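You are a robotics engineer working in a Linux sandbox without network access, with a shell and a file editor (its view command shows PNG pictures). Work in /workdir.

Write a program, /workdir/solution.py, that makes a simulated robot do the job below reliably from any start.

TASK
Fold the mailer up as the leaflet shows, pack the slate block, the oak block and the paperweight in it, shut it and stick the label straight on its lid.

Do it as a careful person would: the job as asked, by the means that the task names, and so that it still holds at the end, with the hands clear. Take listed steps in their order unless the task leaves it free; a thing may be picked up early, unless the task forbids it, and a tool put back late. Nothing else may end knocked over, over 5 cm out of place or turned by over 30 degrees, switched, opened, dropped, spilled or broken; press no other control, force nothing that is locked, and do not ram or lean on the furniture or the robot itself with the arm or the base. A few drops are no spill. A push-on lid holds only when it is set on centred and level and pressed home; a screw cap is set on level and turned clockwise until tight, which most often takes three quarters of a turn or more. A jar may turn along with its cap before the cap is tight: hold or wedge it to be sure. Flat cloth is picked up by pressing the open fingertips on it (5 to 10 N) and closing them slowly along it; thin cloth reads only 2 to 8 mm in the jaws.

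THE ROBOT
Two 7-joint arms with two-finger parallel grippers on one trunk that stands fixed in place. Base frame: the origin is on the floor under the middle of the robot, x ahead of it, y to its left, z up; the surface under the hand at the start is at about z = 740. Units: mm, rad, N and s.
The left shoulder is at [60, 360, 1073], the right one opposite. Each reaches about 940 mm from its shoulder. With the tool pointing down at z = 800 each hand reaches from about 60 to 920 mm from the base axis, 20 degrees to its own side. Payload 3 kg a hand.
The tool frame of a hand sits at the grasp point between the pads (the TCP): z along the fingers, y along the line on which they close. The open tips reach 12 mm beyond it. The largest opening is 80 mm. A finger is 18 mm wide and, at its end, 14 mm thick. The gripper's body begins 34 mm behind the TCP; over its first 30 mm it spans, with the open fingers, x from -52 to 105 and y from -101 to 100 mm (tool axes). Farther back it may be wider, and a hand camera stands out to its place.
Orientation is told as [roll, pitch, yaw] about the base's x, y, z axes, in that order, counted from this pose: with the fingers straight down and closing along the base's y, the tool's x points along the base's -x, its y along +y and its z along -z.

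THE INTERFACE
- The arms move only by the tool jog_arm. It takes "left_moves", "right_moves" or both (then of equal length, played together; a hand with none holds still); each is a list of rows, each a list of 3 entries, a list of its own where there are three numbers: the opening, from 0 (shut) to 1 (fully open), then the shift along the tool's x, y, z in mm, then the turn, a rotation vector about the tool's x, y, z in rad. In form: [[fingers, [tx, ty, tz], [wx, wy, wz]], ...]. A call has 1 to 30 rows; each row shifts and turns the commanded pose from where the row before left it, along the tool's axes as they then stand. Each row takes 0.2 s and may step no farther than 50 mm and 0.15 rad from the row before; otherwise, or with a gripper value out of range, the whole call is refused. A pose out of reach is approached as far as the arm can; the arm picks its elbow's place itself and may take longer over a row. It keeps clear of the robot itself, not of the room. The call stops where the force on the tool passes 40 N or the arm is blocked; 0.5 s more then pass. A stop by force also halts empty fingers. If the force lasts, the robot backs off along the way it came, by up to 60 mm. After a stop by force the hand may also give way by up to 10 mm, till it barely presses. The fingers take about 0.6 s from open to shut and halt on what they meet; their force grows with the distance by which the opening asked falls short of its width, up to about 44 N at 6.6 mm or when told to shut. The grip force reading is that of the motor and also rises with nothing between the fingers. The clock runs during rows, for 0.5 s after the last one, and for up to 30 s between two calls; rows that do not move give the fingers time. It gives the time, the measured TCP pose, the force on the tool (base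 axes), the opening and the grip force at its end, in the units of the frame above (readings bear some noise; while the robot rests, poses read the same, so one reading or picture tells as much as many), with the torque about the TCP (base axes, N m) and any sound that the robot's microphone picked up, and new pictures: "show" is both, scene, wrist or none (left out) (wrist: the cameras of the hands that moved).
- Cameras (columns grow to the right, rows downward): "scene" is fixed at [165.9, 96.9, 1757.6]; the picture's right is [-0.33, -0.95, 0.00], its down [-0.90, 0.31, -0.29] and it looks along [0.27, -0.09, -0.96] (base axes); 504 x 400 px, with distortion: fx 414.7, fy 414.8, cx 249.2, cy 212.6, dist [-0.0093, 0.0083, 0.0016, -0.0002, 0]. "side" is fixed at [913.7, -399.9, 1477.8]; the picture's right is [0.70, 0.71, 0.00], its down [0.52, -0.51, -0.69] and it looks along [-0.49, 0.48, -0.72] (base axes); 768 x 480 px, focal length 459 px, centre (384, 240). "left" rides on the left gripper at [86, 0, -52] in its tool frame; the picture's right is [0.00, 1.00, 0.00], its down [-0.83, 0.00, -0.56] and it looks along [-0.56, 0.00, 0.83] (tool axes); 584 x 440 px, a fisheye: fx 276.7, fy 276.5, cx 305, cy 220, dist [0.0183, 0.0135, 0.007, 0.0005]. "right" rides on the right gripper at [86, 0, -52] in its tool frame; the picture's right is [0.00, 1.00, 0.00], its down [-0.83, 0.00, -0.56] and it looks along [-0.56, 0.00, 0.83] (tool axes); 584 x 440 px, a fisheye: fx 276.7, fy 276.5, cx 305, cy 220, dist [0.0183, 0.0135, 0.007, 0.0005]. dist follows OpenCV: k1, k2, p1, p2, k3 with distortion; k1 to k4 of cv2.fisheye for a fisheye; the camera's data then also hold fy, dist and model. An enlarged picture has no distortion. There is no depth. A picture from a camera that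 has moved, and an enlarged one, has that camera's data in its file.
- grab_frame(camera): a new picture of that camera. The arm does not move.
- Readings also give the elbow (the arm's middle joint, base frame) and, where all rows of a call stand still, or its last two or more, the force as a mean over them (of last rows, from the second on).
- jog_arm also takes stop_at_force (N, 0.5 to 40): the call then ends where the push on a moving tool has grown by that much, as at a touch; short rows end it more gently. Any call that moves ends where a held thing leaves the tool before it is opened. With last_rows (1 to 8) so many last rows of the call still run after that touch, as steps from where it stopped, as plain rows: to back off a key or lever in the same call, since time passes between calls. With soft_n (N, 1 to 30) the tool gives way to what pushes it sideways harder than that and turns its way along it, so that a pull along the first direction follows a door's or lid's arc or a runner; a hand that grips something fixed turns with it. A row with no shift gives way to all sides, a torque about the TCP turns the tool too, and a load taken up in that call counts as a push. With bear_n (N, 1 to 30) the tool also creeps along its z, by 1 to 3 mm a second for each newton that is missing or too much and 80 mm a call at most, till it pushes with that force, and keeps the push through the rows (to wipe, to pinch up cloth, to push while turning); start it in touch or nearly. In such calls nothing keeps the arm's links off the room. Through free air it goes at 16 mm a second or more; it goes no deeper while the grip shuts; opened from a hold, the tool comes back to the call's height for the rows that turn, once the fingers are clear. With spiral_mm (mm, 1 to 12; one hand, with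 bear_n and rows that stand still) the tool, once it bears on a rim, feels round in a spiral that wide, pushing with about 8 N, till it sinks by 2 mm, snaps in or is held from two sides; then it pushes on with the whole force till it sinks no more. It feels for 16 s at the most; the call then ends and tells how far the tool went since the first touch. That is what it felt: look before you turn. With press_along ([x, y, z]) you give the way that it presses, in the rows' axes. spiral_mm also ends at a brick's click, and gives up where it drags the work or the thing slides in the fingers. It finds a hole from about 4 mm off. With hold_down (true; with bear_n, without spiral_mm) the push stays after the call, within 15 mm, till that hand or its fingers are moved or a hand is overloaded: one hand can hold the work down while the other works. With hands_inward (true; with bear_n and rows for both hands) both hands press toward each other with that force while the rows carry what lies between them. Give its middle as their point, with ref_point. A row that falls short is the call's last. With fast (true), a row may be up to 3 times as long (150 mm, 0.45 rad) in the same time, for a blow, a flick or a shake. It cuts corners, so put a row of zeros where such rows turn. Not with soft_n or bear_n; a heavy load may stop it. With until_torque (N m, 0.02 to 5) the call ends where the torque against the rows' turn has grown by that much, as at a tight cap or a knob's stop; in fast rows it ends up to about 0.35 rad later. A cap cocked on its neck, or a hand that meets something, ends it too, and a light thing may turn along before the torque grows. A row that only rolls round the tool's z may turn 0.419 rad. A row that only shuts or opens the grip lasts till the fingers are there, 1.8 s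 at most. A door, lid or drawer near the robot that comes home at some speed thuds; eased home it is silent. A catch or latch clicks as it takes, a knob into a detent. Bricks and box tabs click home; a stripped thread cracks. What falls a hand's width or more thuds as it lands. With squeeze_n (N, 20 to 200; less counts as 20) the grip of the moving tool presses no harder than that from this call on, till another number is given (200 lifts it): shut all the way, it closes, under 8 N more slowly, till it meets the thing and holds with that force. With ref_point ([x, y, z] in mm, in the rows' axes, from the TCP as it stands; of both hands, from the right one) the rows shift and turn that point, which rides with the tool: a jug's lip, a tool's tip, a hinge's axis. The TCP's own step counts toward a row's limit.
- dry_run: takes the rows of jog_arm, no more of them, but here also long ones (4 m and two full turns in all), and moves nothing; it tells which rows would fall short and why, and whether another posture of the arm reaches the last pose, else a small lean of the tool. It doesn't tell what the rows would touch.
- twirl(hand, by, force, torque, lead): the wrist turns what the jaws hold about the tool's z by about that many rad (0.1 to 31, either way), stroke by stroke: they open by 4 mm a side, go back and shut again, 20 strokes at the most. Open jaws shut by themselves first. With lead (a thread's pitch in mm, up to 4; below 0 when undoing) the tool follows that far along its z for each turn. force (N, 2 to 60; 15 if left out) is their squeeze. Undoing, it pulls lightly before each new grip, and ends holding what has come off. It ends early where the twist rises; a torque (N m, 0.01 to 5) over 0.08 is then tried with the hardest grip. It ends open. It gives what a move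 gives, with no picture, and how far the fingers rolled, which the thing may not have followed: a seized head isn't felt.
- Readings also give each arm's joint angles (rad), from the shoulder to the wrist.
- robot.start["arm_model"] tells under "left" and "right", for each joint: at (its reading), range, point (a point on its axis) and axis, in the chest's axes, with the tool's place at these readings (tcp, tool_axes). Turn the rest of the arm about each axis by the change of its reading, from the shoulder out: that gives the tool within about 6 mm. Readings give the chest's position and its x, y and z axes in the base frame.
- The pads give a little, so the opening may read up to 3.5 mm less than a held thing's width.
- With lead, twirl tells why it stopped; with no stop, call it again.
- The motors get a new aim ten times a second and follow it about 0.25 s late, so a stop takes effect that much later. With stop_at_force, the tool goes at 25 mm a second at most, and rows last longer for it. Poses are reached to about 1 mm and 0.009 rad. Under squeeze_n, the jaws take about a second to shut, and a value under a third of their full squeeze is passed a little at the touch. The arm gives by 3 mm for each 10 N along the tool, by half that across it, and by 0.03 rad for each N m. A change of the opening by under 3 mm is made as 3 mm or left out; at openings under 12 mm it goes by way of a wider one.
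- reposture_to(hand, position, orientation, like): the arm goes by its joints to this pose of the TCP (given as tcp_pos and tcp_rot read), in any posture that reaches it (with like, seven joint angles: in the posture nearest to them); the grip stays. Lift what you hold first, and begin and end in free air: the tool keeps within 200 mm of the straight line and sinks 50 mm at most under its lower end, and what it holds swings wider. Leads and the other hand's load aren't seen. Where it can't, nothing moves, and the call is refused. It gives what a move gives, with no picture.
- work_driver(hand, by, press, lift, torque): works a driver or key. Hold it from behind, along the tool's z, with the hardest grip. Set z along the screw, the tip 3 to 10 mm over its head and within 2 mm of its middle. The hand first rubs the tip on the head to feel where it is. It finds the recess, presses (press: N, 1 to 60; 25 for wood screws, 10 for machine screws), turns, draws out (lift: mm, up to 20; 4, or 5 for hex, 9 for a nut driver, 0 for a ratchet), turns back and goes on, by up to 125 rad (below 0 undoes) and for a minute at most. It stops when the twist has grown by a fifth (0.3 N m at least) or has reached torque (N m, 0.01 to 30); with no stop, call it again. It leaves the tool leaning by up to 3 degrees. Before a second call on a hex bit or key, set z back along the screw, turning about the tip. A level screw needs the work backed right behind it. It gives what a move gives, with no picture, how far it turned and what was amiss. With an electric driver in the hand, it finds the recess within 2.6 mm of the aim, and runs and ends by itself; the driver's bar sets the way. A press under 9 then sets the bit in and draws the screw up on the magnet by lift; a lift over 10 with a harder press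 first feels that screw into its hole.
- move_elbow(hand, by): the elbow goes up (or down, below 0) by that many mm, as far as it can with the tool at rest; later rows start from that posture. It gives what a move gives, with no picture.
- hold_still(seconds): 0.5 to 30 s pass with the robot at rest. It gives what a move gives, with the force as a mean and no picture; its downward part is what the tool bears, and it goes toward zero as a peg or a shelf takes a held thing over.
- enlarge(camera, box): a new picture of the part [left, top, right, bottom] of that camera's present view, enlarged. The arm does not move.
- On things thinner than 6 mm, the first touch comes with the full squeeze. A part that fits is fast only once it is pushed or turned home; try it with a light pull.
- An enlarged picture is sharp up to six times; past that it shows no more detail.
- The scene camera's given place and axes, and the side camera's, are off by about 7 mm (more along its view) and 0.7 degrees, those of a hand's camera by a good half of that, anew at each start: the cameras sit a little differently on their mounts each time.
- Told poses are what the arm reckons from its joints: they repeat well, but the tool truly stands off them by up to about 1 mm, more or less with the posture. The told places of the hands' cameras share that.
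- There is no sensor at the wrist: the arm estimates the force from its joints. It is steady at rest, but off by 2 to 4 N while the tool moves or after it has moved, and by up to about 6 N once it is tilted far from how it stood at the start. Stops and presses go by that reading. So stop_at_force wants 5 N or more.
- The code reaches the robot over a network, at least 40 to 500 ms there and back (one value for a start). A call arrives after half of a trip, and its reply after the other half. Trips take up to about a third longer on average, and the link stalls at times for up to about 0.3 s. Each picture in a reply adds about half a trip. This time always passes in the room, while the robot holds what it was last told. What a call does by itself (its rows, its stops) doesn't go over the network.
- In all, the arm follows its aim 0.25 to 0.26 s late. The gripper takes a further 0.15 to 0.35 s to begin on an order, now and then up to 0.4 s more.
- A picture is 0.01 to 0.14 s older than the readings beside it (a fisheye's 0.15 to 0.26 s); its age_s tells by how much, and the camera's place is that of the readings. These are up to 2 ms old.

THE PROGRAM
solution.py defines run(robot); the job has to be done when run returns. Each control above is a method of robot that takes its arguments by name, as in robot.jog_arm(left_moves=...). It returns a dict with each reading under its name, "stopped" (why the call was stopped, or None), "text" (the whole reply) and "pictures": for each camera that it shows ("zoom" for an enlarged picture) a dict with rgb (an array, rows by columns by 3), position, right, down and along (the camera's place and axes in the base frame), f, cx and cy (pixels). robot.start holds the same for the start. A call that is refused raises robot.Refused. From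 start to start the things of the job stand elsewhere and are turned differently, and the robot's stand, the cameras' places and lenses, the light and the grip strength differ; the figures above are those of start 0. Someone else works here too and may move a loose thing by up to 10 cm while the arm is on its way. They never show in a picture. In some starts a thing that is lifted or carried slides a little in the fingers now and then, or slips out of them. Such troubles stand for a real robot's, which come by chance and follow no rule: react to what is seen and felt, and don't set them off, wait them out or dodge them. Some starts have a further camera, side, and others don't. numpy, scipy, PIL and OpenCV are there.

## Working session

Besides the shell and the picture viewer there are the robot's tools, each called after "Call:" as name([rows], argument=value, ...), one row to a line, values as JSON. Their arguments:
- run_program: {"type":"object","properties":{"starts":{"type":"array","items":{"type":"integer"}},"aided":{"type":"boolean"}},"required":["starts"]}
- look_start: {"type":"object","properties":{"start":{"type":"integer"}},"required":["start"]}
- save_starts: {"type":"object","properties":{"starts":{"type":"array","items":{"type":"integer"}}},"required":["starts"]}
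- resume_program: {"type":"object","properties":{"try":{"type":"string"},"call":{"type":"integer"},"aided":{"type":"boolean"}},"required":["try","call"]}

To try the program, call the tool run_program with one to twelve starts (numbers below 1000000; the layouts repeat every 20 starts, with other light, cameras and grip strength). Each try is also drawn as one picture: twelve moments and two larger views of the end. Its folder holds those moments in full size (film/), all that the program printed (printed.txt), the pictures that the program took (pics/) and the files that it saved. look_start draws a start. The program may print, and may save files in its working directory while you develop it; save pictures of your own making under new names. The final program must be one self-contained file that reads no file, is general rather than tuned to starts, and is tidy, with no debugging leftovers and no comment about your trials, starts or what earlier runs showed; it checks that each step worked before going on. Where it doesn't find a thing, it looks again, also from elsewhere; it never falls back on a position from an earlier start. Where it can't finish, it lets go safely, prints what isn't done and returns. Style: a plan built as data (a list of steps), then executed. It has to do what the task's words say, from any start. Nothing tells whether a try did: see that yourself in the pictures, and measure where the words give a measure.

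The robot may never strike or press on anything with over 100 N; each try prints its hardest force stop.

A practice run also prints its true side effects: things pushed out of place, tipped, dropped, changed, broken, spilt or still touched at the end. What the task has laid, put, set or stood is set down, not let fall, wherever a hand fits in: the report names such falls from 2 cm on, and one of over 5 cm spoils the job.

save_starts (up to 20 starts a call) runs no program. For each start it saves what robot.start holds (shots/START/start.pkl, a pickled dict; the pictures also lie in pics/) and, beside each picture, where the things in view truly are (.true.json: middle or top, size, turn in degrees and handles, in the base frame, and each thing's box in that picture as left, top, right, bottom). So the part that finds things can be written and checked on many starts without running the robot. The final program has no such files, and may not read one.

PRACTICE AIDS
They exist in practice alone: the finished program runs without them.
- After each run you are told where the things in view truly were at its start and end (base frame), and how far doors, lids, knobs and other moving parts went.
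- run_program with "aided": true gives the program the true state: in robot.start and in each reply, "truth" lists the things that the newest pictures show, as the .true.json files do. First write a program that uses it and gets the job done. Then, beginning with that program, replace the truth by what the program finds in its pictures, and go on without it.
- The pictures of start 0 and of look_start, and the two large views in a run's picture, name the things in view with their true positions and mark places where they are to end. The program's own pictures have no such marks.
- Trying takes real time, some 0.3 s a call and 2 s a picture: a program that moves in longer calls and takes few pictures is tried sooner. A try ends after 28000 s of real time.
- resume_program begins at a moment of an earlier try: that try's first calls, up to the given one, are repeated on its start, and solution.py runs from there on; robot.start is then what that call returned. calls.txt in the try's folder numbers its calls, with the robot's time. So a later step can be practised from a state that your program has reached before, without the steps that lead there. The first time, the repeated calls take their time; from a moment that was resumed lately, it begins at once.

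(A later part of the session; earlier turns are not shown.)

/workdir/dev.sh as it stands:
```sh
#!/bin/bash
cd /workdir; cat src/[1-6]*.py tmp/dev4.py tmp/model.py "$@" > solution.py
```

```bash
cd /workdir && cat src/40_folds.py; cat tmp/dev4.py
```

```text
# ================================================================ plans for folding
# Each is written for the working hand at the mailer's +x end; the other end is its mirror image.

LOW, HIGH = 150., 300.          # heights for crossing over the flat blank and over the upright lid


def grip(hand, pose, least=.8, most=6.):
    """Shuts the jaws and makes sure that something of the right thickness is in them."""
    def check(job):
        if not least <= job.arms.width(hand) <= most:
            raise Setback(f'the {hand} jaws shut to {job.arms.width(hand):.0f} mm')
    return [move(hand, opened(pose, 0), 10, squeeze_n=200), Call(check)]


def bear_down(hand, pose, force, forward=0.):
    return [Touch(hand, pose), Press(hand, vec(0, -forward, -force))]


def let_up(hand, pose):
    return move(hand, shifted(pose, z=14), 4)


# ---------------------------------------------------------------- the front wall

def floor_hold(x, turn):
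    return tip_at(vec(x, 28, BOARD), -Z, attitude(turn - 90, 33, turn + 90), FULL)


def loosen_front(angles, holder, worker, turn, force=14.):
    """Lifts the front wall's edge off the table by the friction of a pad's corner, till the crease gives."""
    R = attitude(-65)
    corner = R @ vec(np.sign(R[1, 0]) * 8.6, finger_towards(R, -Y) * FULL / 2, 12)

    def edge(wall, overlap, z=.6):
        return on_panel('front', {'front': wall}, 78, FRONT_EDGE + overlap) - corner + z * Z, R, FULL

    def bear_on_edge(job):
        before = job.push(worker)
        job.move({worker: [edge(0, 6)]}, 1.5)
        job.offset[worker] += np.clip((force - (job.push(worker) - before) @ Y) / 1.3, -1, 10) * Y

    hold, on_floor = floor_hold(30, turn), tip_at(vec(40, -25, BOARD), -Z, R, FULL)
    return [Reach(worker, shifted(on_floor, z=7), LOW), Touch(worker, on_floor),
            move(worker, [shifted(on_floor, z=30), edge(0, -10, 30), edge(0, -10, 3)], 25),
            Reach(holder, shifted(hold, z=7), LOW), *bear_down(holder, hold, 24, 5),
            move(worker, [edge(0, -8), edge(0, -3)], 3), Call(bear_on_edge), move(worker, edge(0, 6), 1.5),
            move(worker, [edge(wall, 6) for wall in (8, 12, 20, 24, 28, 32, 36, 40)], 3),
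            move(worker, [edge(30, 4), edge(20, 2), edge(14, -3), edge(14, -20), edge(14, -20, 30)], 4),
            let_up(holder, hold)]


def raise_front(angles, holder, worker, turn, skew):
    """Gets a fingertip under the loosened wall and folds it far enough over that it springs back upright."""
    def behind(wall, overlap=None):
        R = attitude(skew * np.interp(wall, [90, 141], [25, 12]) - 90, 8, -90 if skew > 0 else -122)
        frame = panel_frame('front', {'front': wall})[0]
        edge = on_panel('front', {'front': wall}, 80 if skew > 0 else np.interp(wall, [40, 100], [35, 72]), FRONT_EDGE)
        overlap = np.interp(wall, [30, 70, 90], [6, 4, 1.5]) if overlap is None else overlap
        depth, push, finger = np.interp(wall, [8, 14, 40, 80], [5, 8, 8, 12]), frame[:, 2], finger_towards(R, -X)
        if R[:, 2] @ push >= 0:
            return tip_at(edge + depth * frame[:, 1] + overlap * push, push, R, FULL, finger)
        across = unit(np.cross(R[:, 2], np.cross(-frame[:, 1], push)))
        return tip_at(edge + depth * R[:, 2] + overlap * across, across, R, FULL, finger)

    hold = floor_hold(-40, turn)
    return [Reach(holder, shifted(hold, z=7), LOW), Reach(worker, shifted(behind(8, -10), z=6), LOW),
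            *bear_down(holder, hold, 20), move(worker, [behind(8, -10), behind(8)], 3),
            move(worker, [behind(wall) for wall in (14, 22, 30)], 4), move(worker, [behind(wall) for wall in (40, 50, 60)], 6),
            move(worker, [behind(wall) for wall in range(70, 131, 10)], 10), move(worker, behind(143), 4), Wait(8),
            move(worker, [behind(wall) for wall in range(125, 64, -15)]
                 + [shifted(behind(65), y=-10), shifted(behind(65), y=-10, z=60)], 14),
            let_up(holder, hold)]


def front_pinch(angles, x=-52, lean=25, depth=18):
    """The jaws astride the front wall, clear of the work at the +x end."""
    return (on_panel('front', angles, x, FRONT_EDGE + depth, BOARD / 2),
            rot(X, 90 - angles['front']) @ attitude(180, lean, 180), 50)


def take_front(hand, pinch, height):
    before = shifted(pinch, y=-15)
    return [Reach(hand, backed(before, 50), height), move(hand, [before, pinch], 15), *grip(hand, pinch)]


def leave_front(hand, pinch):
    before = shifted(pinch, y=-15)
    return [move(hand, pinch, 10), move(hand, [before, backed(before, 55)], 20)]


def tilted(pinch, angle, lift):
    """The pinch that tips the whole mailer up about the foot of its front wall."""
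    foot, turn = vec(0, -51.5, BOARD / 2), rot(X, angle)
    return foot + turn @ (pinch[0] - foot) + lift * Z, turn @ pinch[1], 0


def tip_up(hand, pinch, *tilts):
    return [PutBack(hand, [move(hand, opened(pinch, 0), 10, turn=.07)]),
            move(hand, [tilted(pinch, *tilt) for tilt in tilts], 15, turn=.1)]


def slide(world, side, holder, way):
    """Draws the mailer over the table by its front wall, through these places."""
    pinch = front_pinch(world.angles)
    path = [BASE.local_pose(place.seen_from(side).pose(shifted(opened(pinch, 0), z=2))) for place in way]
    return [Within(world.mailer.seen_from(side)), *take_front(holder, pinch, HIGH if world.angles['back'] > 20 else LOW),
            Within(BASE), move(holder, path, 15, turn=.07),
            Within(way[-1].seen_from(side)), move(holder, opened(pinch, 0), 4), *leave_front(holder, pinch)]


# ---------------------------------------------------------------- the back wall

def raise_back(angles, holder, worker):
    """Tips the blank up to get a finger under the tuck, then swings the back wall over by that long lever."""
    def lever(wall, bend=1., out=0):
        R = attitude(-90, np.interp(wall, [15, 60, 120], [56, 50, 40]), 0)
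        chain, finger = {'back': wall, 'lid': 10 * bend, 'tuck': 2 * bend}, finger_towards(R, X)
        edge = on_panel('tuck', chain, 77.5 + out - np.interp(wall, [60, 110], [0, 6]), np.interp(wall, [30, 70, 120], [245, 258, 250]))
        corners = list(product((-8.7, 8.7), (0, finger * 14), (0, 22)))
        return edge - support(R, corners, panel_normal('tuck', chain)) - R @ vec(0, finger * FULL / 2, -10), R, FULL

    pinch = front_pinch(angles, -30, 0, 20)
    on_floor = tip_at(vec(-45, 0, BOARD), -Z, attitude(-90, 14, 90), 50)
    on_flap = tip_at(vec(-175, 0, BOARD), -Z, attitude(180, 20, 180), 66)
    return [*take_front(holder, pinch, LOW), *tip_up(holder, pinch, (5, 30), (42, 40)),
            Reach(worker, lever(13, 0, 55), 170), move(worker, lever(13, 0), 15),
            move(holder, [tilted(pinch, 25, 25), tilted(pinch, 0, 0)], 15, turn=.1), *leave_front(holder, pinch),
            Reach(holder, shifted(on_floor, z=25), 130), move(holder, shifted(on_floor, z=7), 6), *bear_down(holder, on_floor, 16),
            move(worker, [lever(wall) for wall in (10, 16, 25, 35, 45, 55, 66)], 18),
            move(worker, [lever(50, .6), lever(38, .3), lever(28, .1)], 25), let_up(holder, on_floor),
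            Reach(holder, shifted(on_flap, z=7), 130), *bear_down(holder, on_flap, 18),
            move(worker, [lever(wall, min(1, (wall - 20) / 40)) for wall in range(40, 131, 10)], 18),
            move(worker, lever(139), 8), Wait(8),
            move(worker, [lever(wall, (wall - 75) / 60) for wall in range(130, 70, -10)] + [lever(70, 0), lever(70, 0, 70)], 25),
            let_up(holder, on_flap)]


# ---------------------------------------------------------------- the side walls

def fold_ears(angles, holder, worker):
    """Hooks each ear part of the way in, then folds both over so that they spring back square."""
    def between(x, y, opening, turn=0):
        R = attitude(180 + turn, 54, turn)
        return vec(x, y, 18) - 12 * R[:, 2], R, opening

    def hook(end, ear, radius, opening=0, turn=0):
        R, cos, sin = between(0, 0, 0, turn)[1], np.cos(np.radians(ear)), np.sin(np.radians(ear))
        point = vec(90 + radius * cos + 1.5 * sin, end * (52 - radius * sin + 1.5 * cos), 18)
        return tip_at(point, vec(-sin, -end * cos, 0), R, opening, finger_towards(R, end * Y) if opening else 0)

    def back(ear, radius):
        return hook(1, ear, radius, np.interp(ear, [0, 30, 50, 70], [66, 52, 36, 30]), np.interp(ear, [30, 90], [0, 22]))

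    def front(ear, radius):
        return hook(-1, ear, radius)

    pinch = front_pinch(angles)
    return [*take_front(holder, pinch, HIGH), Reach(worker, shifted(between(163, 27, 72), z=10), HIGH),
            move(worker, between(118, 27, 72), 15),
            move(worker, [back(*at) for at in ((0, 26), (30, 28), (50, 32), (70, 35), (92, 34))], 8),
            move(worker, [back(65, 37), back(40, 38), shifted(back(35, 38), x=40)], 15),
            move(worker, [shifted(front(0, 26), 45, -20), shifted(front(0, 26), y=-20)], 25),
            move(worker, [front(*at) for at in ((0, 26), (30, 28), (50, 30), (70, 32), (90, 30))], 8),
            move(worker, [front(65, 32), front(38, 34), shifted(front(35, 34), x=35)], 15),
            move(worker, between(150, 2, 70), 20),
            *[move(worker, between(x, 0, opening), 8)
              for x, opening in ((118, 70), (112, 50), (100, 30), (85, 20), (72, 20), (72, 40), (69, 56))],
            Wait(8), move(worker, between(72, 0, 20), 10), move(worker, [between(135, 0, 20), shifted(between(175, 0, 20), z=60)], 15),
            *leave_front(holder, pinch)]


def side_angles(outer, rolled):
    rim = min(.55 * rolled, 90)
    return {('outer', 1): outer, ('rim', 1): rim, ('inner', 1): rolled - rim}


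def raise_side(angles, holder, worker):
    """Lifts the mailer to get a pad under the side flap's end, and creases the outer wall upward."""
    def under(outer, bend=1., out=0):
        R, flap = attitude(-90, np.interp(outer, [30, 80], [40, 22]), 0), side_angles(outer, 14 * bend)
        edge = on_panel(('inner', 1), flap, FLAP_EDGE, -20) + out * X
        return (edge - support(R, [(0, 0, 0), (0, 0, 18)], panel_normal(('inner', 1), flap))
                - R @ vec(0, finger_towards(R, X) * FULL / 2, -6), R, FULL)

    pinch = front_pinch(angles)
    return [*take_front(holder, pinch, HIGH), *tip_up(holder, pinch, (20, 40)),
            Reach(worker, under(10, 0, 40), HIGH), move(worker, under(10, 0), 15), move(holder, opened(pinch, 0), 10, turn=.07),
            move(worker, [under(12, .5)] + [under(outer) for outer in (18, 30, 45, 60, 80)], 12),
            move(worker, [under(60, .6), under(40, 0), under(30, 0), under(30, 0, 35), shifted(under(30, 0, 35), z=50)], 20),
            *leave_front(holder, pinch)]


def roll_side(angles, holder, worker):
    """Rolls the inner wall over the ears and presses its tab home. Until one side is locked the back wall
    leans outward, so the holding hand then keeps it upright by the tuck."""
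    def rolling(outer, rolled):
        R, flap = attitude(-90, np.interp(rolled, [0, 90, 135], [20, 12, 0]), 0), side_angles(outer, rolled)
        push, finger = panel_normal(('inner', 1), flap), finger_towards(R, -X)
        if rolled < 20:
            return (on_panel(('inner', 1), flap, FLAP_EDGE, -22) - support(R, [(0, 0, 0), (0, -finger * 5.5, 22)], push)
                    - R @ vec(0, finger * 45.5, -10), R, 52)
        return tip_at(on_panel(('inner', 1), flap, 167.1 + np.interp(rolled, [20, 90, 135], [43, 47, 56]), -22), push, R, 52, finger)

    def cupping(outer, lean, opening):
        """For a flap that is half rolled: one pad stands it up while the other finger comes over it."""
        R = attitude(-90, lean, 0)
        top = on_panel(('outer', 1), side_angles(outer, 0), 149, -22)
        return top - R @ vec(0, finger_towards(R, X) * opening / 2, 12), R, opening

    def astride(opening, x, z=41):
        return vec(x, -22, z), attitude(-90), opening

    def press_home(job):
        """The squeeze lays the wall flat, with its tab over the slot, and the palm pushes it in as the jaws part.
        A tab that digs into the floor on the way comes free when they ease off."""
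        def squeeze(z):
            job.move({worker: [astride(0, 90, z)] * 4}, 5, {'squeeze_n': 200})
            return job.arms.width(worker) < 11

        def part(z, lower):
            job.move({worker: [astride(12, 90, between) for between in np.linspace(z, lower, 7)[1:]]}, 2)

        def bear(opening, z, force):
            while z > 18 and (tare - job.push(worker))[2] < (12 if 'click' in job.arms.heard else force):
                z -= 1.5
                job.move({worker: [astride(opening, 90, z)]}, 1, {'squeeze_n': 20})
            return z

        tare, pressed = job.push(worker), 0
        for _ in range(6):
            with suppress(Setback):     # jaws that rub under the push may stop the arm, which does no harm
                if squeeze(39):
                    part(39, 33)
                    if 'click' not in job.arms.heard and squeeze(33):
                        z, pressed = bear(0, 33, 25), pressed + 1
                        part(z, z - .6)
                        bear(12, z - .6, 28)
                        job.wait(4)
            if job.arms.width(worker) < 14:
                job.move({worker: [astride(12, 90)]}, 3)
            if 'click' in job.arms.heard or pressed > 1 and outer > 75:
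                job.world = job.world.with_latched(job.frame.side)
                return
            job.move({worker: [astride(job.arms.width(worker) + 5, 88)] * 3}, 5)

    def is_home(job):
        if job.frame.side not in job.world.latched:
            raise Setback('the tab of the inner wall did not click home')

    def by_tuck(wall, opening=0, forward=0):
        return on_panel('tuck', {'back': wall}, -45, TUCK_EDGE - 20, BOARD / 2), rot(X, wall - 90 + forward) @ attitude(180), opening

    if angles['outer', -1] < 75:
        pinch, upright = by_tuck(angles['back'], 70, min(14, 90 - angles['back'])), shifted(by_tuck(88.5), z=-1)
        hold = [Reach(holder, backed(pinch, 40), HIGH), move(holder, pinch, 15), *grip(holder, pinch),
                move(holder, [by_tuck(wall) for wall in np.linspace(angles['back'], 82, 3)[1:]] + [upright], 10)]
        let_go = [move(holder, opened(upright, 40), 10), move(holder, backed(opened(upright, 40), 50), 20)]
    else:
        hold, let_go = take_front(holder, front_pinch(angles), HIGH), leave_front(holder, front_pinch(angles))
    outer, rolled = angles['outer', 1], angles['rim', 1] + angles['inner', 1]
    if outer > 75:
        roll = [Reach(worker, astride(52, 69.5, 100), HIGH)]
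    elif rolled > 65:
        roll = [Reach(worker, shifted(cupping(outer - 12, 40, FULL), 60, 0, 50), HIGH), move(worker, cupping(outer - 12, 40, FULL), 12),
                move(worker, [cupping(wall, 40, FULL) for wall in np.linspace(outer, 90, 4)], 6),
                move(worker, [cupping(90, lean, opening) for lean, opening in ((40, 66), (40, 52), (25, 52), (10, 52))], 8),
                move(worker, rolling(90, 128), 8)]
    else:
        roll = [Reach(worker, shifted(rolling(38, 0), x=20), HIGH),
                move(worker, [rolling(*at) for at in ((38, 0), (50, 6), (70, 12), (90, 15), (90, 30), (90, 50))], 10),
                move(worker, [rolling(90, part) for part in (70, 90, 110, 128)], 8)]
    return [*hold, *roll, move(worker, [astride(opening, 95.5 - opening / 2) for opening in (52, 52, 42, 42, 32, 32, 22, 22)], 5),
            Call(press_home), move(worker, [astride(24, 90)] * 2, 3), move(worker, astride(24, 90, 106), 15), *let_go, Call(is_home)]


# ---------------------------------------------------------------- the lid
# Nothing latches the lid: the spring of its wings and its tuck holds it, so these are creased no further than need be.

def lid_angles(lid, tuck=0, wing=0):
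    return {'back': 90, 'lid': lid, 'tuck': tuck, ('wing', 1): wing}


def tuck_pinch(lid, tuck, opening=0, ahead=0):
    """The jaws astride the tuck's edge at the -x end, where turning it is mostly a roll of the wrist."""
    return (on_panel('tuck', lid_angles(lid, tuck), -58, LID_EDGE + 44, BOARD / 2),
            rot(X, lid + tuck + ahead) @ attitude(0, 70, 180), opening)


def take_tuck(hand, angles):
    pinch = tuck_pinch(angles['lid'], angles['tuck'], 60)
    return [Reach(hand, backed(pinch, 55), HIGH), move(hand, pinch, 15), *grip(hand, pinch)]


def leave_tuck(hand, lid, tuck):
    pinch = tuck_pinch(lid, tuck, 60)
    return [move(hand, opened(pinch, 0), 12, turn=.1), move(hand, pinch, 10), move(hand, backed(pinch, 70), 20)]


def crease_tuck(angles, holder, worker):
    """Here the holding hand is at the +x end."""
    pinch = mirrored(front_pinch(angles))
    return [*take_front(holder, pinch, HIGH), *take_tuck(worker, angles),
            move(worker, [tuck_pinch(lid, tuck, ahead=3) for lid, tuck in ((-3, 12), (-6, 25), (-9, 45), (-11, 65), (-12, 86))], 12, turn=.1),
            Wait(6), *leave_tuck(worker, -2, 52), *leave_front(holder, pinch)]


def crease_lid(angles, worker):
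    return [*take_tuck(worker, angles),
            move(worker, [tuck_pinch(lid, tuck) for lid, tuck in ((20, 28), (35, 22), (50, 20), (62, 20))], 12, turn=.1),
            Wait(8), move(worker, tuck_pinch(48, 30), 12, turn=.1), *leave_tuck(worker, 36, 42)]


def on_wing(wing, lid):
    R, bent = rot(X, .7 * lid) @ attitude(-90, 32, 0), lid_angles(lid, wing=wing)
    return tip_at(on_panel(('wing', 1), bent, 127, 177), panel_normal(('wing', 1), bent), R, FULL, finger_towards(R, -X))


def crease_wing(angles, holder, worker):
    lid = 14
    return [*take_tuck(holder, angles), move(holder, tuck_pinch(lid, 22), 12, turn=.1),
            Reach(worker, shifted(on_wing(-15, lid), 30, 0, 60), HIGH), move(worker, on_wing(-15, lid), 20),
            move(worker, [on_wing(wing, lid) for wing in (0, 20, 40, 60, 80, 92)], 8),
            move(worker, [on_wing(60, lid), on_wing(35, lid), shifted(on_wing(35, lid), 30, 0, 80)], 12),
            *leave_tuck(holder, 28, 42)]


def put_wings_in(angles, holder, worker):
    """Both hands press the wings square and draw the lid down till the side walls have them."""
    def both(poses, speed):
        return Move({worker: poses, holder: [mirrored(pose) for pose in poses]}, speed, {'turn': .06})

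    start = shifted(on_wing(25, angles['lid']), 20, 0, 50)
    return [Reach(worker, start, HIGH), Reach(holder, mirrored(start), HIGH), both([on_wing(25, angles['lid'])], 15),
            both([on_wing(*at) for at in ((55, 24), (75, 20), (95, 20), (95, 30), (95, 40), (70, 40))], 6),
            both([shifted(on_wing(70, 40), 25), shifted(on_wing(70, 40), 70, 0, 90)], 15)]


def shut_lid(angles, holder, worker):
    """Rolls the tuck down with one finger and shuts the lid with the other."""
    def on_tuck(lid, tuck, radius, back=0, opening=None):
        R, bent = rot(X, -back) @ attitude(0), lid_angles(lid, tuck)
        point = on_panel('tuck', bent, 22, LID_EDGE + radius)
        if opening is None:
            hinge, corner = on_panel('lid', bent, 0, 118.3), on_panel('lid', bent, 0, LID_EDGE)
            opening = np.interp(point[2], [hinge[2], corner[2]], [hinge[1], corner[1]]) - point[1]
        return point - R @ vec(0, finger_towards(R, -Y) * opening / 2, 12), R, opening

    def on_lid(lid, spare):
        point = on_panel('lid', lid_angles(lid), 22, LID_EDGE - 48)
        opening = point[1] - on_panel('lid', lid_angles(lid), 0, LID_EDGE, BOARD / 2)[1] + BOARD / 2 + spare
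        return point + vec(0, -opening / 2, 12), attitude(0), opening

    start = on_tuck(angles['lid'], min(angles['tuck'] - 8, 60), 46, 15, 78)
    rolling = ((40, 55, 46, 10, 78), (42, 70, 46, 5, 78), (44, 85, 46, 0, 78), (46, 100, 46, 0, 78), (48, 113, 44), (55, 113, 36), (62, 112, 28))
    closing = ((66, 8), (72, 12), (80, 14), (86, 16), (90, 16))
    R = attitude(180, 22, 180)
    rim = vec(-96.5, 7, 69.5) - 12 * R[:, 2], R, 56
    return [Reach(holder, backed(rim, 30), HIGH), move(holder, shifted(rim, z=6), 8), *bear_down(holder, rim, 14),
            Reach(worker, shifted(start, z=30), HIGH), move(worker, start, 10),
            *[move(worker, [on_tuck(*at)] * 2, 5) for at in rolling], *[move(worker, [on_lid(*at)] * 2, 4) for at in closing],
            move(worker, shifted(on_lid(90, 16), z=-6), 2), Wait(10), move(worker, shifted(on_lid(90, 16), z=6), 3),
            move(worker, shifted(on_lid(90, 16), z=60), 15), move(holder, backed(rim, 14), 4), move(holder, backed(rim, 50), 15)]




# ---------------------------------------------------------------- development harness (logging only; the truth is never used to act)
np.set_printoptions(precision=1, suppress=True, linewidth=200)
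import time, pickle
def things(r):
    t = r.get('truth') or []
    if isinstance(t, dict): t = t['things']
    return {x['name']: x for x in t}
def place_of(t): return Place(*t['centre'][:2], t['yaw'])
SHORT = {'left':'l','right':'r','front':'F','back':'B','wall':'','ear':'e','outer':'O','inner':'I','top':'T','lid':'L','wing':'w','tuck':'K','flap':'','mailer':''}
KEY = {'F': 'front', 'B': 'back', 'L': 'lid', 'K': 'tuck'}
for c, s in (('r', 1), ('l', -1)):
    KEY.update({c + 'Fe': ('front ear', s), c + 'Be': ('back ear', s), c + 'O': ('outer', s), c + 'T': ('rim', s), c + 'I': ('inner', s), c + 'Lw': ('wing', s)})
YEK = {v: k for k, v in KEY.items()}
def short(r): return {''.join(SHORT.get(w, w) for w in n.split()): x['now'] for n, x in things(r).items() if 'now' in x and n.startswith('mailer')}
def brief(a): return ' '.join(f'{YEK[k]}={v:.0f}' for k, v in a.items() if k in YEK and abs(v) > 2.5 and not (abs(v - 90) < 4 and isinstance(k, tuple) and k[0] != 'wing' and a.get(('inner', k[1]), 0) > 80 and k[0] != 'inner'))
def pl(p): return f'({p.x:.0f},{p.y:.0f},{wrapped(p.yaw):.0f})' if p else None
LOG = open('log.txt', 'w')
def log(*a): print(*a, file=LOG, flush=True)
LOUD = [False]
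def say(*a):
    log(*a)
    if LOUD[0]: print(*a)
_call = Arms.call
CALLS, LINK, THINGS, STEP, JOBS, RECORDS = [0], {}, {}, [''], [], []
def call(self, name, **kw):
    before = self.joints(); poses = {h: self.pose(h) for h in HANDS}; CALLS[0] += 1; began = time.time()
    try: _call(self, name, **kw)
    except Setback as e: log(f'  {CALLS[0]} {STEP[0]} REFUSED {e}'); raise
    THINGS.update(things(self.last))
    if name == 'grab_frame': return
    for h in HANDS:
        q = np.array(kw['like']) if kw.get('hand') == h and 'like' in kw else None
        if kw.get(h + '_moves') and not self.last['stopped']:
            (p, R), q = poses[h], before[h]
            for o, d, w in kw[h + '_moves']:
                p = p + R @ d; R = R @ Rotation.from_rotvec(w).as_matrix(); q = LINK[h].follow(q[None], p, R)[0][0]
        if q is not None and abs(q - self.joints()[h]).max() > .3:
            log(f"   DEVIATES {CALLS[0]} {name} {h} from {before[h].round(2).tolist()} model {q.round(2).tolist()} real {self.joints()[h].round(2).tolist()}")
    notes = [l for l in self.last['text'].split('\n') if not l.startswith(('t:', 'left_', 'right_', 'chest', 'stopped in', 'left joints', 'right joints', 'truth', 'picture', 'stops so far')) and l.strip()]
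    m = things(self.last).get('mailer'); w = JOBS[0].world; ref = place_of(THINGS['mailer']) if 'mailer' in THINGS else w.mailer if w else BASE
    log(f"  {CALLS[0]} {STEP[0]} {name[:4]} t={self.last['t']:.0f} " + (f"SLOW{time.time() - began:.0f} " if time.time() - began > 8 else '') + (f"[{brief({KEY[k]: v for k, v in short(self.last).items()})}] m{np.round(m['centre']).astype(int).tolist()},{m['yaw']:.0f},{m['tilt']} " if m else '')
        + ' '.join(f"{h[0]}{np.round(self.push(h)).astype(int).tolist()}w{self.width(h):.0f}" + (f"@{ref.local(self.pose(h)[0]).round(1).tolist()}" if kw.get(h + '_moves') else '') for h in HANDS).replace(', ', ',') + (' NOTE ' + ' / '.join(notes)[:200] if notes else ''))
Arms.call = call
def execute(self, steps, postures=None):
    self.put_backs, self.arms.heard = {}, ''
    for index, step in enumerate(steps):
        self.posture = postures.get(index) if postures else None; STEP[0] = f'{index}{type(step).__name__[0]}'
        try: getattr(self, type(step).__name__.lower())(*step)
        except Setback as e:
            say(f'   SETBACK call {CALLS[0]} step {STEP[0]}: {str(e)[:150]}'); raise
Job.execute = execute
_rehearse, _next = Planner.rehearse, Planner.next_plan
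WAYS = {}
def rehearse(self, world, task, way, at_least):
    plan = _rehearse(self, world, task, way, at_least); WAYS[id(plan.steps)] = ','.join(str(v)[:1] if isinstance(v, str) else str(v) for v in way.values()); WAYS['n'] = WAYS.get('n', 0) + 1; return plan
def next_plan(self, world, stage):
    pickle.dump(dict(world=plain(world), errors=JOBS[0].eyes.errors), open(f'w{CALLS[0]}.pkl', 'wb'))
    t = time.process_time(); WAYS.clear(); plan = _next(self, world, stage)
    if plan:
        to = pl(plan.outcome.mailer) if plan.name.startswith('slide') else [pl(p) for n, p in plan.outcome.blocks.items() if n in plan.name] if 'aside' in plan.name else ''
        err = ''
        if 'mailer' in THINGS:
            T = place_of(THINGS['mailer']); d = T.local(world.mailer.origin)[:2]
            if np.hypot(*d) > 2 or abs(T.turn_to(world.mailer)) > 1.2: err = f' ERR{d.round(1).tolist()},{T.turn_to(world.mailer):.1f}'
        say(f"{CALLS[0]} t={self.arms.last['t']:.0f} {pl(world.mailer)}{err} [{brief(world.angles)}] > {plan.name} {to} {WAYS[id(plan.steps)]} m={plan.margin:.0f} ({WAYS['n']}r {time.process_time() - t:.0f}s)")
        if plan.margin < 14:
            class J: arms, linkages = self.arms, self.linkages
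            for line in explain(J, plan.steps, plan.postures, world.fixtures(), cKDTree(world.mailer.points(mailer_points(world.angles)))): log('      ', line)
            log('       hands vs boxes', [round(float(clearance(plan.reach, [b]))) for b in world.fixtures()])
    return plan
Planner.rehearse, Planner.next_plan = rehearse, next_plan
def plain(w):
    def p(v): return ('place', v.x, v.y, v.yaw, v is NOWHERE) if isinstance(v, Place) else {k: p(x) for k, x in v.items()} if isinstance(v, dict) else v
    return {k: p(v) for k, v in vars(w).items()}
def unplain(d):
    def p(v): return (NOWHERE if v[4] else Place(*v[1:4])) if isinstance(v, tuple) and v[:1] == ('place',) else {k: p(x) for k, x in v.items()} if isinstance(v, dict) else v
    w = World(**p(d)); w.leaflet = Place(w.leaflet.x, w.leaflet.y, w.leaflet.yaw, lean=LEAFLET_LEAN); return w
_views, _interpret, _look = Eyes.views, interpret, Eyes.look
def views(self, cameras=CAMERAS):
    pics = {}
    out = []
    for c in cameras:
        out += _views(self, [c]); p = dict(self.arms.last['pictures'][c]); p.pop('rgb', None); p['call'] = CALLS[0]; pics[c] = p
    RECORDS.append(dict(tag='views', pics=pics, joints=self.arms.joints(), widths={h: self.arms.width(h) for h in HANDS}, things=dict(THINGS), errors=dict(self.errors), step=STEP[0], frame=(JOBS[0].frame.x, JOBS[0].frame.y, JOBS[0].frame.yaw)))
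    pickle.dump(RECORDS, open('looks.pkl', 'wb'))
    return out
def interpret(views, likely, other, strict):
    RECORDS[-1].update(likely=plain(likely), other=plain(other), count=len(views)); pickle.dump(RECORDS, open('looks.pkl', 'wb'))
    try: w = _interpret(views, likely, other, strict)
    except Setback as e: say(f'   SETBACK look {len(RECORDS) - 1}: {e}'); raise
    log(f'   look {len(RECORDS) - 1}', {n[0]: pl(p) for n, p in w.blocks.items()}, 'feeder', pl(w.feeder), f'filled {w.filled:.0f}', 'label', pl(w.label), {n[0]: pl(place_of(THINGS[n])) for n in (*BLOCKS, 'label') if n in THINGS} or '')
    return w
Eyes.views = views
def noted(name):
    f = getattr(Eyes, name)
    def g(self, *a):
        seen = f(self, *a); n = a[1] if len(a) > 2 else 'label'
        log(f'   {name} {len(RECORDS) - 1}', pl(a[-1]), '->', pl(seen), pl(place_of(THINGS[n])) if n in THINGS else ''); return seen
    setattr(Eyes, name, g)
noted('block_under'); noted('label_under')
_init = Job.__init__
def init(self, robot):
    if 'arm_model' not in robot.start: robot.start['arm_model'] = pickle.loads(MODEL)
    _init(self, robot); LINK.update(self.linkages); THINGS.update(things(robot.start)); JOBS[:] = [self]
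Job.__init__ = init
_label_end = Eyes.label_end
def label_end(self, hand, frame, expected, along):
    s = _label_end(self, hand, frame, expected, along); t = THINGS.get('label'); other = HANDS[hand == 'left']
    p, A = self.arms.pose(other)
    say(f'   label_end {len(RECORDS) - 1} {s}', t and f"true {(t['centre'] - p) @ frame.axes @ LABEL_PADS[:, 2] - 39.5:.1f} tilt {t['tilt']}"); return s
Eyes.label_end = label_end
```

```bash
cd /workdir && cat src/35_eyes.py; cat src/25_arms.py
```

```text
# ================================================================ finding the things

def table_edge(views, xs, ys, axis):
    """Where, along x or y, the dark gap beside the table gives way to its top."""
    steps = []
    for view in views:
        pale = np.moveaxis(view.where_free(np.clip(view.pallor, -.55, -.15), level_grid(xs, ys, 0)), axis, 0)
        steps.append(pale[4:] - pale[:-4])
    steps = np.hstack(steps)
    seen = np.isfinite(steps).sum(1)
    strength = np.nansum(steps, 1) / np.maximum(seen, .5 * seen.max())
    return (xs, ys)[axis][2 + np.argmax(np.convolve(strength, (1, 2, 1), 'same'))]


def table_edges(views):
    """The near edge and the right one, which the bench hides from the right hand."""
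    edge = table_edge([view for view in views if view.camera != 'left'], np.arange(130, 560, 5.), np.arange(-240, 500, 10.), 0)
    return edge, table_edge([view for view in views if view.camera != 'right'], np.arange(edge + 30, edge + 450, 10.), np.arange(-430, -170, 5.), 1)


def find_leaflet(views, edge):
    """By its two rows of five green drawings, with white paper above and below each."""
    marks = np.array([(x, 0, z + beside) for beside in (0, -52, 62) for x in range(-160, 161, 80) for z in (58, 190)])
    grid = level_grid(np.arange(edge + 400, edge + 760, 8.), np.arange(-200, 400, 10.), 0).reshape(-1, 3)
    maps = [cv2.GaussianBlur(np.clip(view.greenness, -.15, .3), (0, 0), view.focal[0] / 120) for view in views]
    results = []
    for yaw in range(-120, -59, 3):
        points = grid[:, None] + marks @ Place(0, 0, yaw, lean=LEAFLET_LEAN).axes.T
        green = np.array([view.where_free(image, points) for view, image in zip(views, maps)]).reshape(len(views), -1, 3, 10)
        scores = np.nansum(green[:, :, 0] - green[:, :, 1:].max(2), (0, 2))
        results.append((scores.max(), Place(*grid[scores.argmax(), :2], yaw, lean=LEAFLET_LEAN)))
    return best_of(results)[1]


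def blobs(views, world, clue, z, size, count):
    """The middles of the clearest patches of about that size on the table."""
    grid = level_grid(np.arange(world.edge + (-60 if clue == 'green' else 10), world.leaflet.x + 100, 5.), world.bench + np.arange(10, TABLE_WIDTH, 5.), z)
    maps = np.array([view.where_free(view.clues[clue].likely, grid) for view in views])
    likely, middles = np.float32(np.nansum(maps, 0) / (np.isfinite(maps).sum(0) + .3)), []
    inner, outer = (cv2.blur(likely, (side // 5,) * 2, borderType=cv2.BORDER_CONSTANT) for side in (size, 3 * size))
    score = inner - .7 * outer
    while len(middles) < count and score.max() > .1:
        distance = np.linalg.norm(grid - grid.reshape(-1, 3)[score.argmax()], axis=2)
        middles.append(np.average(grid[distance < size], 0, likely[distance < size]))
        score[distance < 1.1 * size] = 0
    return middles


def turned_about(spot, yaws, middle=(0, 0, 0)):
    """Places, turned in these ways, that put the `middle` of a thing on the spot."""
    return [Place(*(spot - rot(Z, yaw) @ middle)[:2], yaw) for yaw in yaws]


def rigid_fit(shape, match, views, places, step):
    """How sure it is that the shape lies near one of these places, and just where."""
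    state = climb(match, max(map(state_of, places), key=match), {0: step, 1: step, 2: 10})[1]
    state = shape.fit(views, state, state, vec(5, 5, 10), (step, 3))
    return shape.sureness(views, state), Place(*state)


def block_near(views, name, places):
    shape = BLOCK_SHAPES[name]
    fits = [rigid_fit(shape, shape.matcher(views), views, places, 6)]
    if name != 'slate block':
        fits.append(rigid_fit(shape, shape.matcher(views), views, [Place(fits[0][1].x, fits[0][1].y, fits[0][1].yaw + 90)], 6))
    return best_of(fits)


def speckle(views, place):
    """How strong the pattern on a block's top is: the paperweight has a white one, the oak block hardly any."""
    top = place.points([(x, y, 17) for x in range(-16, 17, 2) for y in range(-12, 13, 2)])
    seen = sorted([(view.pixel_size(place.origin), view.where_free(view.pattern, top).mean()) for view in views])
    return np.mean([strength for _, strength in seen if np.isfinite(strength)][:2] or 0)


def find_blocks(views, world, hints, packed):
    """The places of those blocks that are seen on the table: near the places hinted at for each or, unless it seems packed, elsewhere."""
    def is_new(sureness, place):
        return (sureness > SURE and place.x > world.edge + 8 and place.y > world.bench + 10 and not world.is_in_mailer(place)
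                and clearance(as_balls([place.origin]), world.fixtures()) > -1 and all(place.distance(other) > 30 for other in found.values()))

    found = {}
    for name, places in hints.items():
        unmoved = [(BLOCK_SHAPES[name].sureness(views, state_of(place)) + .15, place) for place in places]
        sureness, place = best_of([*unmoved, block_near(views, name, places)])
        if is_new(sureness, place) and min(map(place.distance, places)) < 25:
            found[name] = place
    for name in [name for name in reversed(hints) if name not in found and name not in packed]:
        spots = blobs(views, world, BLOCK_SHAPES[name].clue, 10, 40, 5)
        fits = [fit for fit in (block_near(views, name, turned_about(spot, range(0, 180, 20))) for spot in spots) if is_new(*fit)]
        if fits:
            found[name] = best_of([(sureness + 2 * (name == 'paperweight') * speckle(views, place), place) for sureness, place in fits])[1]
    return {name: found[name] for name in hints if name in found}


def find_feeder(views, world):
    """It is nearly square, so it is the label that tells which way it faces."""
    body, label = FEEDER.matcher(views), LABEL.matcher(views)
    fits = [rigid_fit(FEEDER, lambda state: body(state) + 2 * label(state), views, turned_about(spot, range(0, 360, 15), (0, 41, 0)), 12)
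            for spot in blobs(views, world, 'black', 45, 110, 4)]
    fits = [(sureness + LABEL.sureness(views, state_of(place)), place) for sureness, place in fits if sureness > SURE]
    if not fits:
        raise Setback('the label feeder is not to be seen')
    return best_of(fits)[1]


def search_mailer(views, world, turn):
    """Likely states anywhere on the table, with the folds of this world and turned from it by up to `turn`."""
    match, middle = MAILER.matcher(views), MAILER.points(state_of(BASE, world.angles)).mean(0) - TABLE * Z
    states = [state_of(place, world.angles) for spot in blobs(views, world, 'green', middle[2], 250, 1)
              for place in turned_about(spot, world.mailer.yaw + np.arange(-turn, turn, 15), middle)]
    return sorted(states, key=match)[-6:]


def find_mailer(views, likely, other):
    """The mailer's state. Its folds stay as in the likely world unless the pictures clearly show otherwise."""
    def merit(state):
        return match(state) - np.interp(abs(state - expected)[3:], [0, 30, 130], [0, 450, 750]).sum()

    def placed(states):
        return best_of([climb(merit, state, {0: 12, 1: 12, 2: 5}) for state in states])[1]

    def refolded(state, indices, angles):
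        state = state.copy()
        state[indices] = angles
        return state

    def refined(states, loose):
        state = placed(states)
        for _ in range(2):
            for indices, rests in resting_folds():
                if any(loose[index - 3] for index in indices):
                    state = max([refolded(state, indices, angles) for angles in (state[indices], expected[indices], *rests)], key=merit)
            state = placed([state])
        state = MAILER.fit(views, state, state, np.r_[10, 10, 5, np.where(loose, 3, .5)])
        return MAILER.sureness(views, state), state

    match, expected = MAILER.matcher(views), state_of(likely.mailer, likely.angles)
    guesses = np.unique([state_of(a.mailer, b.angles) for a, b in product((likely, other), repeat=2)], axis=0)
    sureness, state = refined(guesses, [abs(likely.angles[hinge] - other.angles[hinge]) > 8 or hinge in ('back', 'lid', 'tuck')
                                        and not likely.is_fast(hinge) for hinge in HINGES])
    if sureness < .8:
        anew = refined([state, *search_mailer(views, likely, 60), *search_mailer(views, other, 60)], [True] * len(HINGES))
        sureness, state = best_of([(sureness, state), (anew[0] - .1, anew[1])])
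    if sureness < .55:
        raise Setback('the mailer is not to be seen standing on the table')
    angles = dict(zip(HINGES, state[3:]))
    for world, hinge in product((other, likely), HINGES):      # the last few degrees of a square fold hide within the outline
        if 80 < world.angles[hinge] < angles[hinge] + 14 and (hinge != 'back' or likely.latched):
            angles[hinge] = world.angles[hinge]
    return Place(*state[:3]), angles


def covered_floor(views, mailer):
    """How much of the floor is hidden by what lies on it (mm²)."""
    floor, view = mailer.points([(x, y, 19) for x in range(-78, 79, 2) for y in range(-36, 37, 2)]), next(v for v in views if v.camera == 'scene')
    return 4 * np.nansum(1 - view.where_free(view.clues['green'].likely, floor))


def label_on_lid(views, mailer):
    """The label's place, if it is seen on the lid."""
    places = [Place(*mailer.points((x, y, 0))[:2], mailer.yaw) for x in range(-45, 46, 15) for y in (-6, 6)]
    sureness, place = rigid_fit(LID_LABEL, LID_LABEL.matcher(views), views, places, 3)
    return place if sureness > SURE and (abs(mailer.local(place.origin)[:2]) < (70, 30)).all() else None


def interpret(views, likely, other, strict):
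    """The world that these pictures show. Unless `strict`, a block that was last handled may be hidden where it should be."""
    views = without(views, (LEAFLET, likely.leaflet))
    feeder = find_feeder(views, likely) if likely.feeder is NOWHERE else likely.feeder
    views = without(views, (FEEDER, feeder))
    hints = {name: [world.blocks[name] for world in (likely, other) if name in world.blocks] for name in BLOCKS}
    hints = {name: places for name, places in hints.items() if places}
    mailer, angles = find_mailer(without(views, *[(BLOCK_SHAPES[name], place) for name in hints for place in hints[name]]), likely, other)
    world = replace(likely, feeder=feeder, mailer=mailer, angles=angles, filled=covered_floor(views, mailer))
    packed = [name for name, places in hints.items() if len(places) == 1 and world.filled > likely.filled + 400]
    world.blocks = find_blocks(views, world, hints, packed)
    for name, places in hints.items():
        if name in world.blocks or name in packed:
            continue
        if places[0] is NOWHERE or strict and likely.blocks.get(name) is not other.blocks.get(name):
            raise Setback(f'the {name} is not to be seen')
        if name in likely.blocks:
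            world.blocks[name] = places[0]
    if likely.label or other.label:
        world.label = label_on_lid(views, mailer)
    return world


SURE, NOWHERE = .5, Place(-2000, 0, 0)


class Eyes:
    """Takes pictures, and tells from them how things stand."""

    def __init__(self, arms, linkages):
        self.arms, self.linkages = arms, linkages
        self.errors = {camera: np.zeros(6) for camera in CAMERAS}

    def views(self, cameras=CAMERAS):
        balls, views = {hand: self.linkages[hand].balls(joints[None])[0] for hand, joints in self.arms.joints().items()}, []
        for camera in cameras:
            self.arms.call('grab_frame', camera=camera)
            views.append(View(camera, self.arms.last['pictures'][camera], np.vstack([balls[hand] for hand in HANDS if hand != camera]),
                              self.arms.width(camera) if camera in HANDS else 0, self.errors[camera]))
        return views

    def bare_table(self, views):
        """A world of the table, the leaflet and the flat blank."""
        edge, bench = table_edges(views)
        world = World(BASE, dict.fromkeys(HINGES, 0.), {}, NOWHERE, edge, bench, find_leaflet(views, edge))
        views = without(views, (LEAFLET, world.leaflet))
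        match, states = MAILER.matcher(views), search_mailer(views, world, 180)
        if not states:
            raise Setback('the mailer is not to be seen')
        return replace(world, mailer=Place(*best_of([climb(match, state, {0: 30, 1: 30, 2: 8}) for state in states])[1][:3]))

    def calibrate(self, views, world):
        """Finds how the cameras truly sit from their pictures of the flat blank."""
        blank, state = without(views, (LEAFLET, world.leaflet)), state_of(world.mailer, world.angles)
        state = MAILER.fit(blank, state, state, np.r_[50, 50, 20, np.full(len(HINGES), .1)], (20, 12, 6, 3), self.errors)
        for view in views:
            view.correct(self.errors[view.camera])
        edge, bench = table_edges(views[-3:])
        return replace(world, mailer=Place(*state[:3]), edge=edge, bench=bench)

    def survey(self, job):
        """Looks from several sides, and again if the blank was moved meanwhile."""
        for _ in range(3):
            views = self.views()
            world = self.bare_table(views)
            for roll in (-75, 75, 0):
                job.go_to_lookouts(world, roll)
                views += self.views(HANDS if roll else CAMERAS)
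            world = self.calibrate(views, self.bare_table(views[-3:]))
            if MAILER.sureness(views[:3], state_of(world.mailer, world.angles)) > .75:
                break
        world = replace(world, blocks=dict.fromkeys(BLOCKS, NOWHERE))
        return self.look(job, world, world, views)

    def look(self, job, likely, other, views=None):
        """The world as it is now, which may be like either of these. Looks from other sides for what it misses."""
        views = views or self.views()
        for roll in (-75, 75):
            try:
                return interpret(views, likely, other, strict=True)
            except Setback:
                job.go_to_lookouts(likely, roll)
                views = self.views() + views
        return interpret(views, likely, other, strict=False)

    def block_under(self, hand, name, place):
        sureness, seen = block_near(self.views([hand]), name, [place])
        return Place(seen.x, seen.y, place.yaw + place.turn_to(seen, 180)) if sureness > SURE else None

    def label_end(self, hand, frame, expected, along):
        """How far beyond the expected point a label ends that hangs in this direction before the lid; None if there is none."""
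        view, distances = self.views([hand])[0], np.arange(-32, 20, .5)
        points = frame.points(expected + distances[:, None, None] * along + np.arange(-16, 17, 2)[:, None] * X)
        green = np.median(view.sample(view.greenness, points), 1)
        rises = green[8:] - green[:-8]
        near = np.maximum(rises - rises.max() / 2, 0)
        return near @ distances[4:-4] / near.sum() if rises.max() > .08 else None

    def label_under(self, hand, place):
        """The place of the label, if it is on the feeder."""
        views = self.views([hand])
        body, label = FEEDER.matcher(views), LABEL.matcher(views)
        sureness, seen = rigid_fit(LABEL, lambda state: body(state) + 2 * label(state), views, [place], 5)
        return seen if sureness > .35 else None


# ================================================================ moving the arms

class Arms:
    """Moves the hands through poses given in the base frame, and keeps the latest readings."""

    def __init__(self, robot):
        self.robot, self.last = robot, robot.start
        self.aim = {hand: (*self.pose(hand), FULL if self.width(hand) > 78 else self.width(hand)) for hand in HANDS}
        self.heard = ''

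    def pose(self, hand):
        return vec(*self.last[hand + '_tcp_pos']), Rotation.from_euler('xyz', self.last[hand + '_tcp_rot']).as_matrix() @ DOWN

    def push(self, hand):
        return -vec(*self.last[hand + '_wrist_force'])

    def width(self, hand):
        return self.last[hand + '_gripper_width']

    def holds(self, hand):
        return self.aim[hand][2] == 0 and self.width(hand) > .8

    def joints(self):
        return {hand: vec(*self.last[hand + '_joint angles']) for hand in HANDS}

    def call(self, name, **arguments):
        try:
            self.last = {**self.last, **getattr(self.robot, name)(**arguments)}
        except self.robot.Refused as refusal:
            raise Setback(f'{name} was refused: {refusal}')
        self.heard += ' '.join(line for line in self.last['text'].split('\n') if 'heard' in line)

    def take_pose_as_aim(self, *hands):
        for hand in hands:
            self.aim[hand] = (*self.pose(hand), self.aim[hand][2])

    def go(self, paths, speed=45., turn=.145, **options):
        """Plays the paths. Returns whether a touch that was asked for ended them."""
        rows = in_step(self.aim, paths, speed, turn)
        while rows:
            moves = {hand + '_moves': [] for hand in paths}
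            for row in rows[:30]:
                for hand, (p, R, opening) in row.items():
                    start, axes, _ = self.aim[hand]
                    moves[hand + '_moves'].append([float(np.clip(opening / FULL, 0, 1)), (axes.T @ (p - start)).tolist(),
                                                   Rotation.from_matrix(axes.T @ R).as_rotvec().tolist()])
                self.aim.update(row)
            self.call('jog_arm', **moves, **options)
            stop = self.last['stopped']
            if stop or 'out of reach' in self.last['text']:
                self.take_pose_as_aim(*paths)
                if stop and 'as much as was asked' in stop:
                    return True
                if not stop or 'left the tool' not in stop:
                    raise Setback(stop or 'a pose was out of reach')
                if not all(path[-1][2] == 0 for path in paths.values()):
                    return self.go({hand: path[-1:] for hand, path in paths.items()}, speed, turn, **options)
                raise Mishap('the jaws lost what they held')
            rows = rows[30:]
        return False

    def swing(self, hand, pose, posture):
        """Goes by the joints to a pose in free air."""
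        angles = Rotation.from_matrix(pose[1] @ DOWN).as_euler('xyz')
        self.call('reposture_to', hand=hand, position=pose[0].tolist(), orientation=angles.tolist(), like=posture.tolist())
        if self.last['stopped'] or np.linalg.norm(self.pose(hand)[0] - pose[0]) > 5:
            self.take_pose_as_aim(hand)
            raise Setback(self.last['stopped'] or 'a pose was not reached')
        self.aim[hand] = (*pose[:2], self.aim[hand][2])
```

```bash
cd /workdir && cp solution.py old/solution_run110.py && cp -r src old/src_v9 && ./dev.sh && cat tmp/mk.py && awk 'NR>=170 && NR<=260' runs/110_start209/calls.txt | cut -c1-150 | head -100
```

```text
"""python3 tmp/mk.py RUN CALL [snippet]: dev build whose restore(robot) gives a Job with the world saved at that call"""
import sys,os,glob
run,call=sys.argv[1:3]
d=glob.glob(f'/workdir/runs/{run}*')[0]
s=f"\nSAVED = pickle.loads({open(f'{d}/w{call}.pkl','rb').read()!r})\n"+f'''
def restore(robot):
    job = Job(robot); LOUD[0] = True; CALLS[0] = {call}
    job.world = unplain(SAVED['world']); job.eyes.errors.update(SAVED['errors']); job.eyes.survey = lambda j: j.world
    return job
def do(job, steps, after=None):
    t = Task('t', None, lambda world: steps, [{{}}], replace); p = _rehearse(job.planner, job.world, t, {{}}, -300); say('margin', p.margin)
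    for i, step in enumerate(steps):
        job.posture = p.postures.get(i); STEP[0] = f'{{i}}{{type(step).__name__[0]}}'
        getattr(job, type(step).__name__.lower())(*step)
        if after: after(i, step)
def run(robot):
    job = restore(robot)
    if 'STOP' in globals():
        undone = job.undone
        job.undone = lambda: [u for u in undone()] if any(t.name == STOP for _, t in undone()) else []
    try: job.work()
    except Setback as e: say('STOPPED', e)
'''
s+=''.join(open(f).read() if os.path.exists(f) else f+'\n' for f in sys.argv[3:])
open('/workdir/tmp/_snip.py','w').write(s); os.system('/workdir/dev.sh tmp/_snip.py')
170 334.2 s jog_arm
171 336.7 s jog_arm
172 338.1 s reposture_to
173 340.4 s jog_arm
174 341.3 s jog_arm
175 343.2 s reposture_to
176 345.0 s reposture_to
177 345.1 s grab_frame
178 345.2 s grab_frame
179 345.3 s grab_frame
180 370.3 s reposture_to
181 372.4 s jog_arm
182 372.5 s grab_frame
183 374.0 s jog_arm
184 375.9 s jog_arm
185 377.6 s jog_arm
186 381.1 s jog_arm
187 383.7 s jog_arm
188 389.2 s jog_arm
189 390.2 s jog_arm
190 391.9 s jog_arm
191 393.6 s jog_arm
192 394.7 s jog_arm
193 395.9 s jog_arm
194 397.6 s jog_arm
195 399.8 s reposture_to
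196 401.1 s jog_arm
197 401.2 s grab_frame
198 401.3 s grab_frame
199 401.4 s grab_frame
200 406.4 s reposture_to
201 408.2 s reposture_to
202 410.7 s jog_arm
203 412.3 s jog_arm
204 413.8 s jog_arm
205 416.4 s jog_arm
206 417.1 s jog_arm
207 418.5 s jog_arm
208 419.8 s jog_arm
209 421.4 s jog_arm
210 423.6 s reposture_to
211 425.9 s reposture_to
212 427.4 s jog_arm
213 427.5 s grab_frame
214 427.6 s grab_frame
215 427.7 s grab_frame
216 432.8 s reposture_to
217 435.7 s jog_arm
218 437.3 s jog_arm
219 438.8 s jog_arm
220 441.0 s reposture_to
221 443.1 s reposture_to
222 445.2 s reposture_to
223 447.9 s jog_arm
224 449.3 s jog_arm
225 451.2 s jog_arm
226 453.2 s jog_arm
227 454.9 s jog_arm
228 457.9 s jog_arm
229 459.9 s jog_arm
230 461.0 s jog_arm
231 462.6 s jog_arm
232 463.8 s jog_arm
233 465.3 s jog_arm
234 466.7 s jog_arm
235 467.7 s jog_arm
236 469.0 s jog_arm
237 470.3 s jog_arm
238 478.8 s hold_still
239 480.4 s jog_arm
240 483.0 s jog_arm
241 484.3 s jog_arm
242 485.7 s jog_arm
243 487.2 s jog_arm
244 489.0 s reposture_to
245 490.4 s jog_arm
246 491.9 s jog_arm
247 493.9 s reposture_to
248 496.0 s reposture_to
249 498.0 s reposture_to
250 499.6 s jog_arm
251 499.6 s grab_frame
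252 499.8 s grab_frame
253 499.9 s grab_frame
254 523.7 s reposture_to
255 525.5 s reposture_to
256 527.8 s jog_arm
257 527.9 s grab_frame
258 529.4 s jog_arm
259 531.4 s jog_arm
260 536.9 s jog_arm
```

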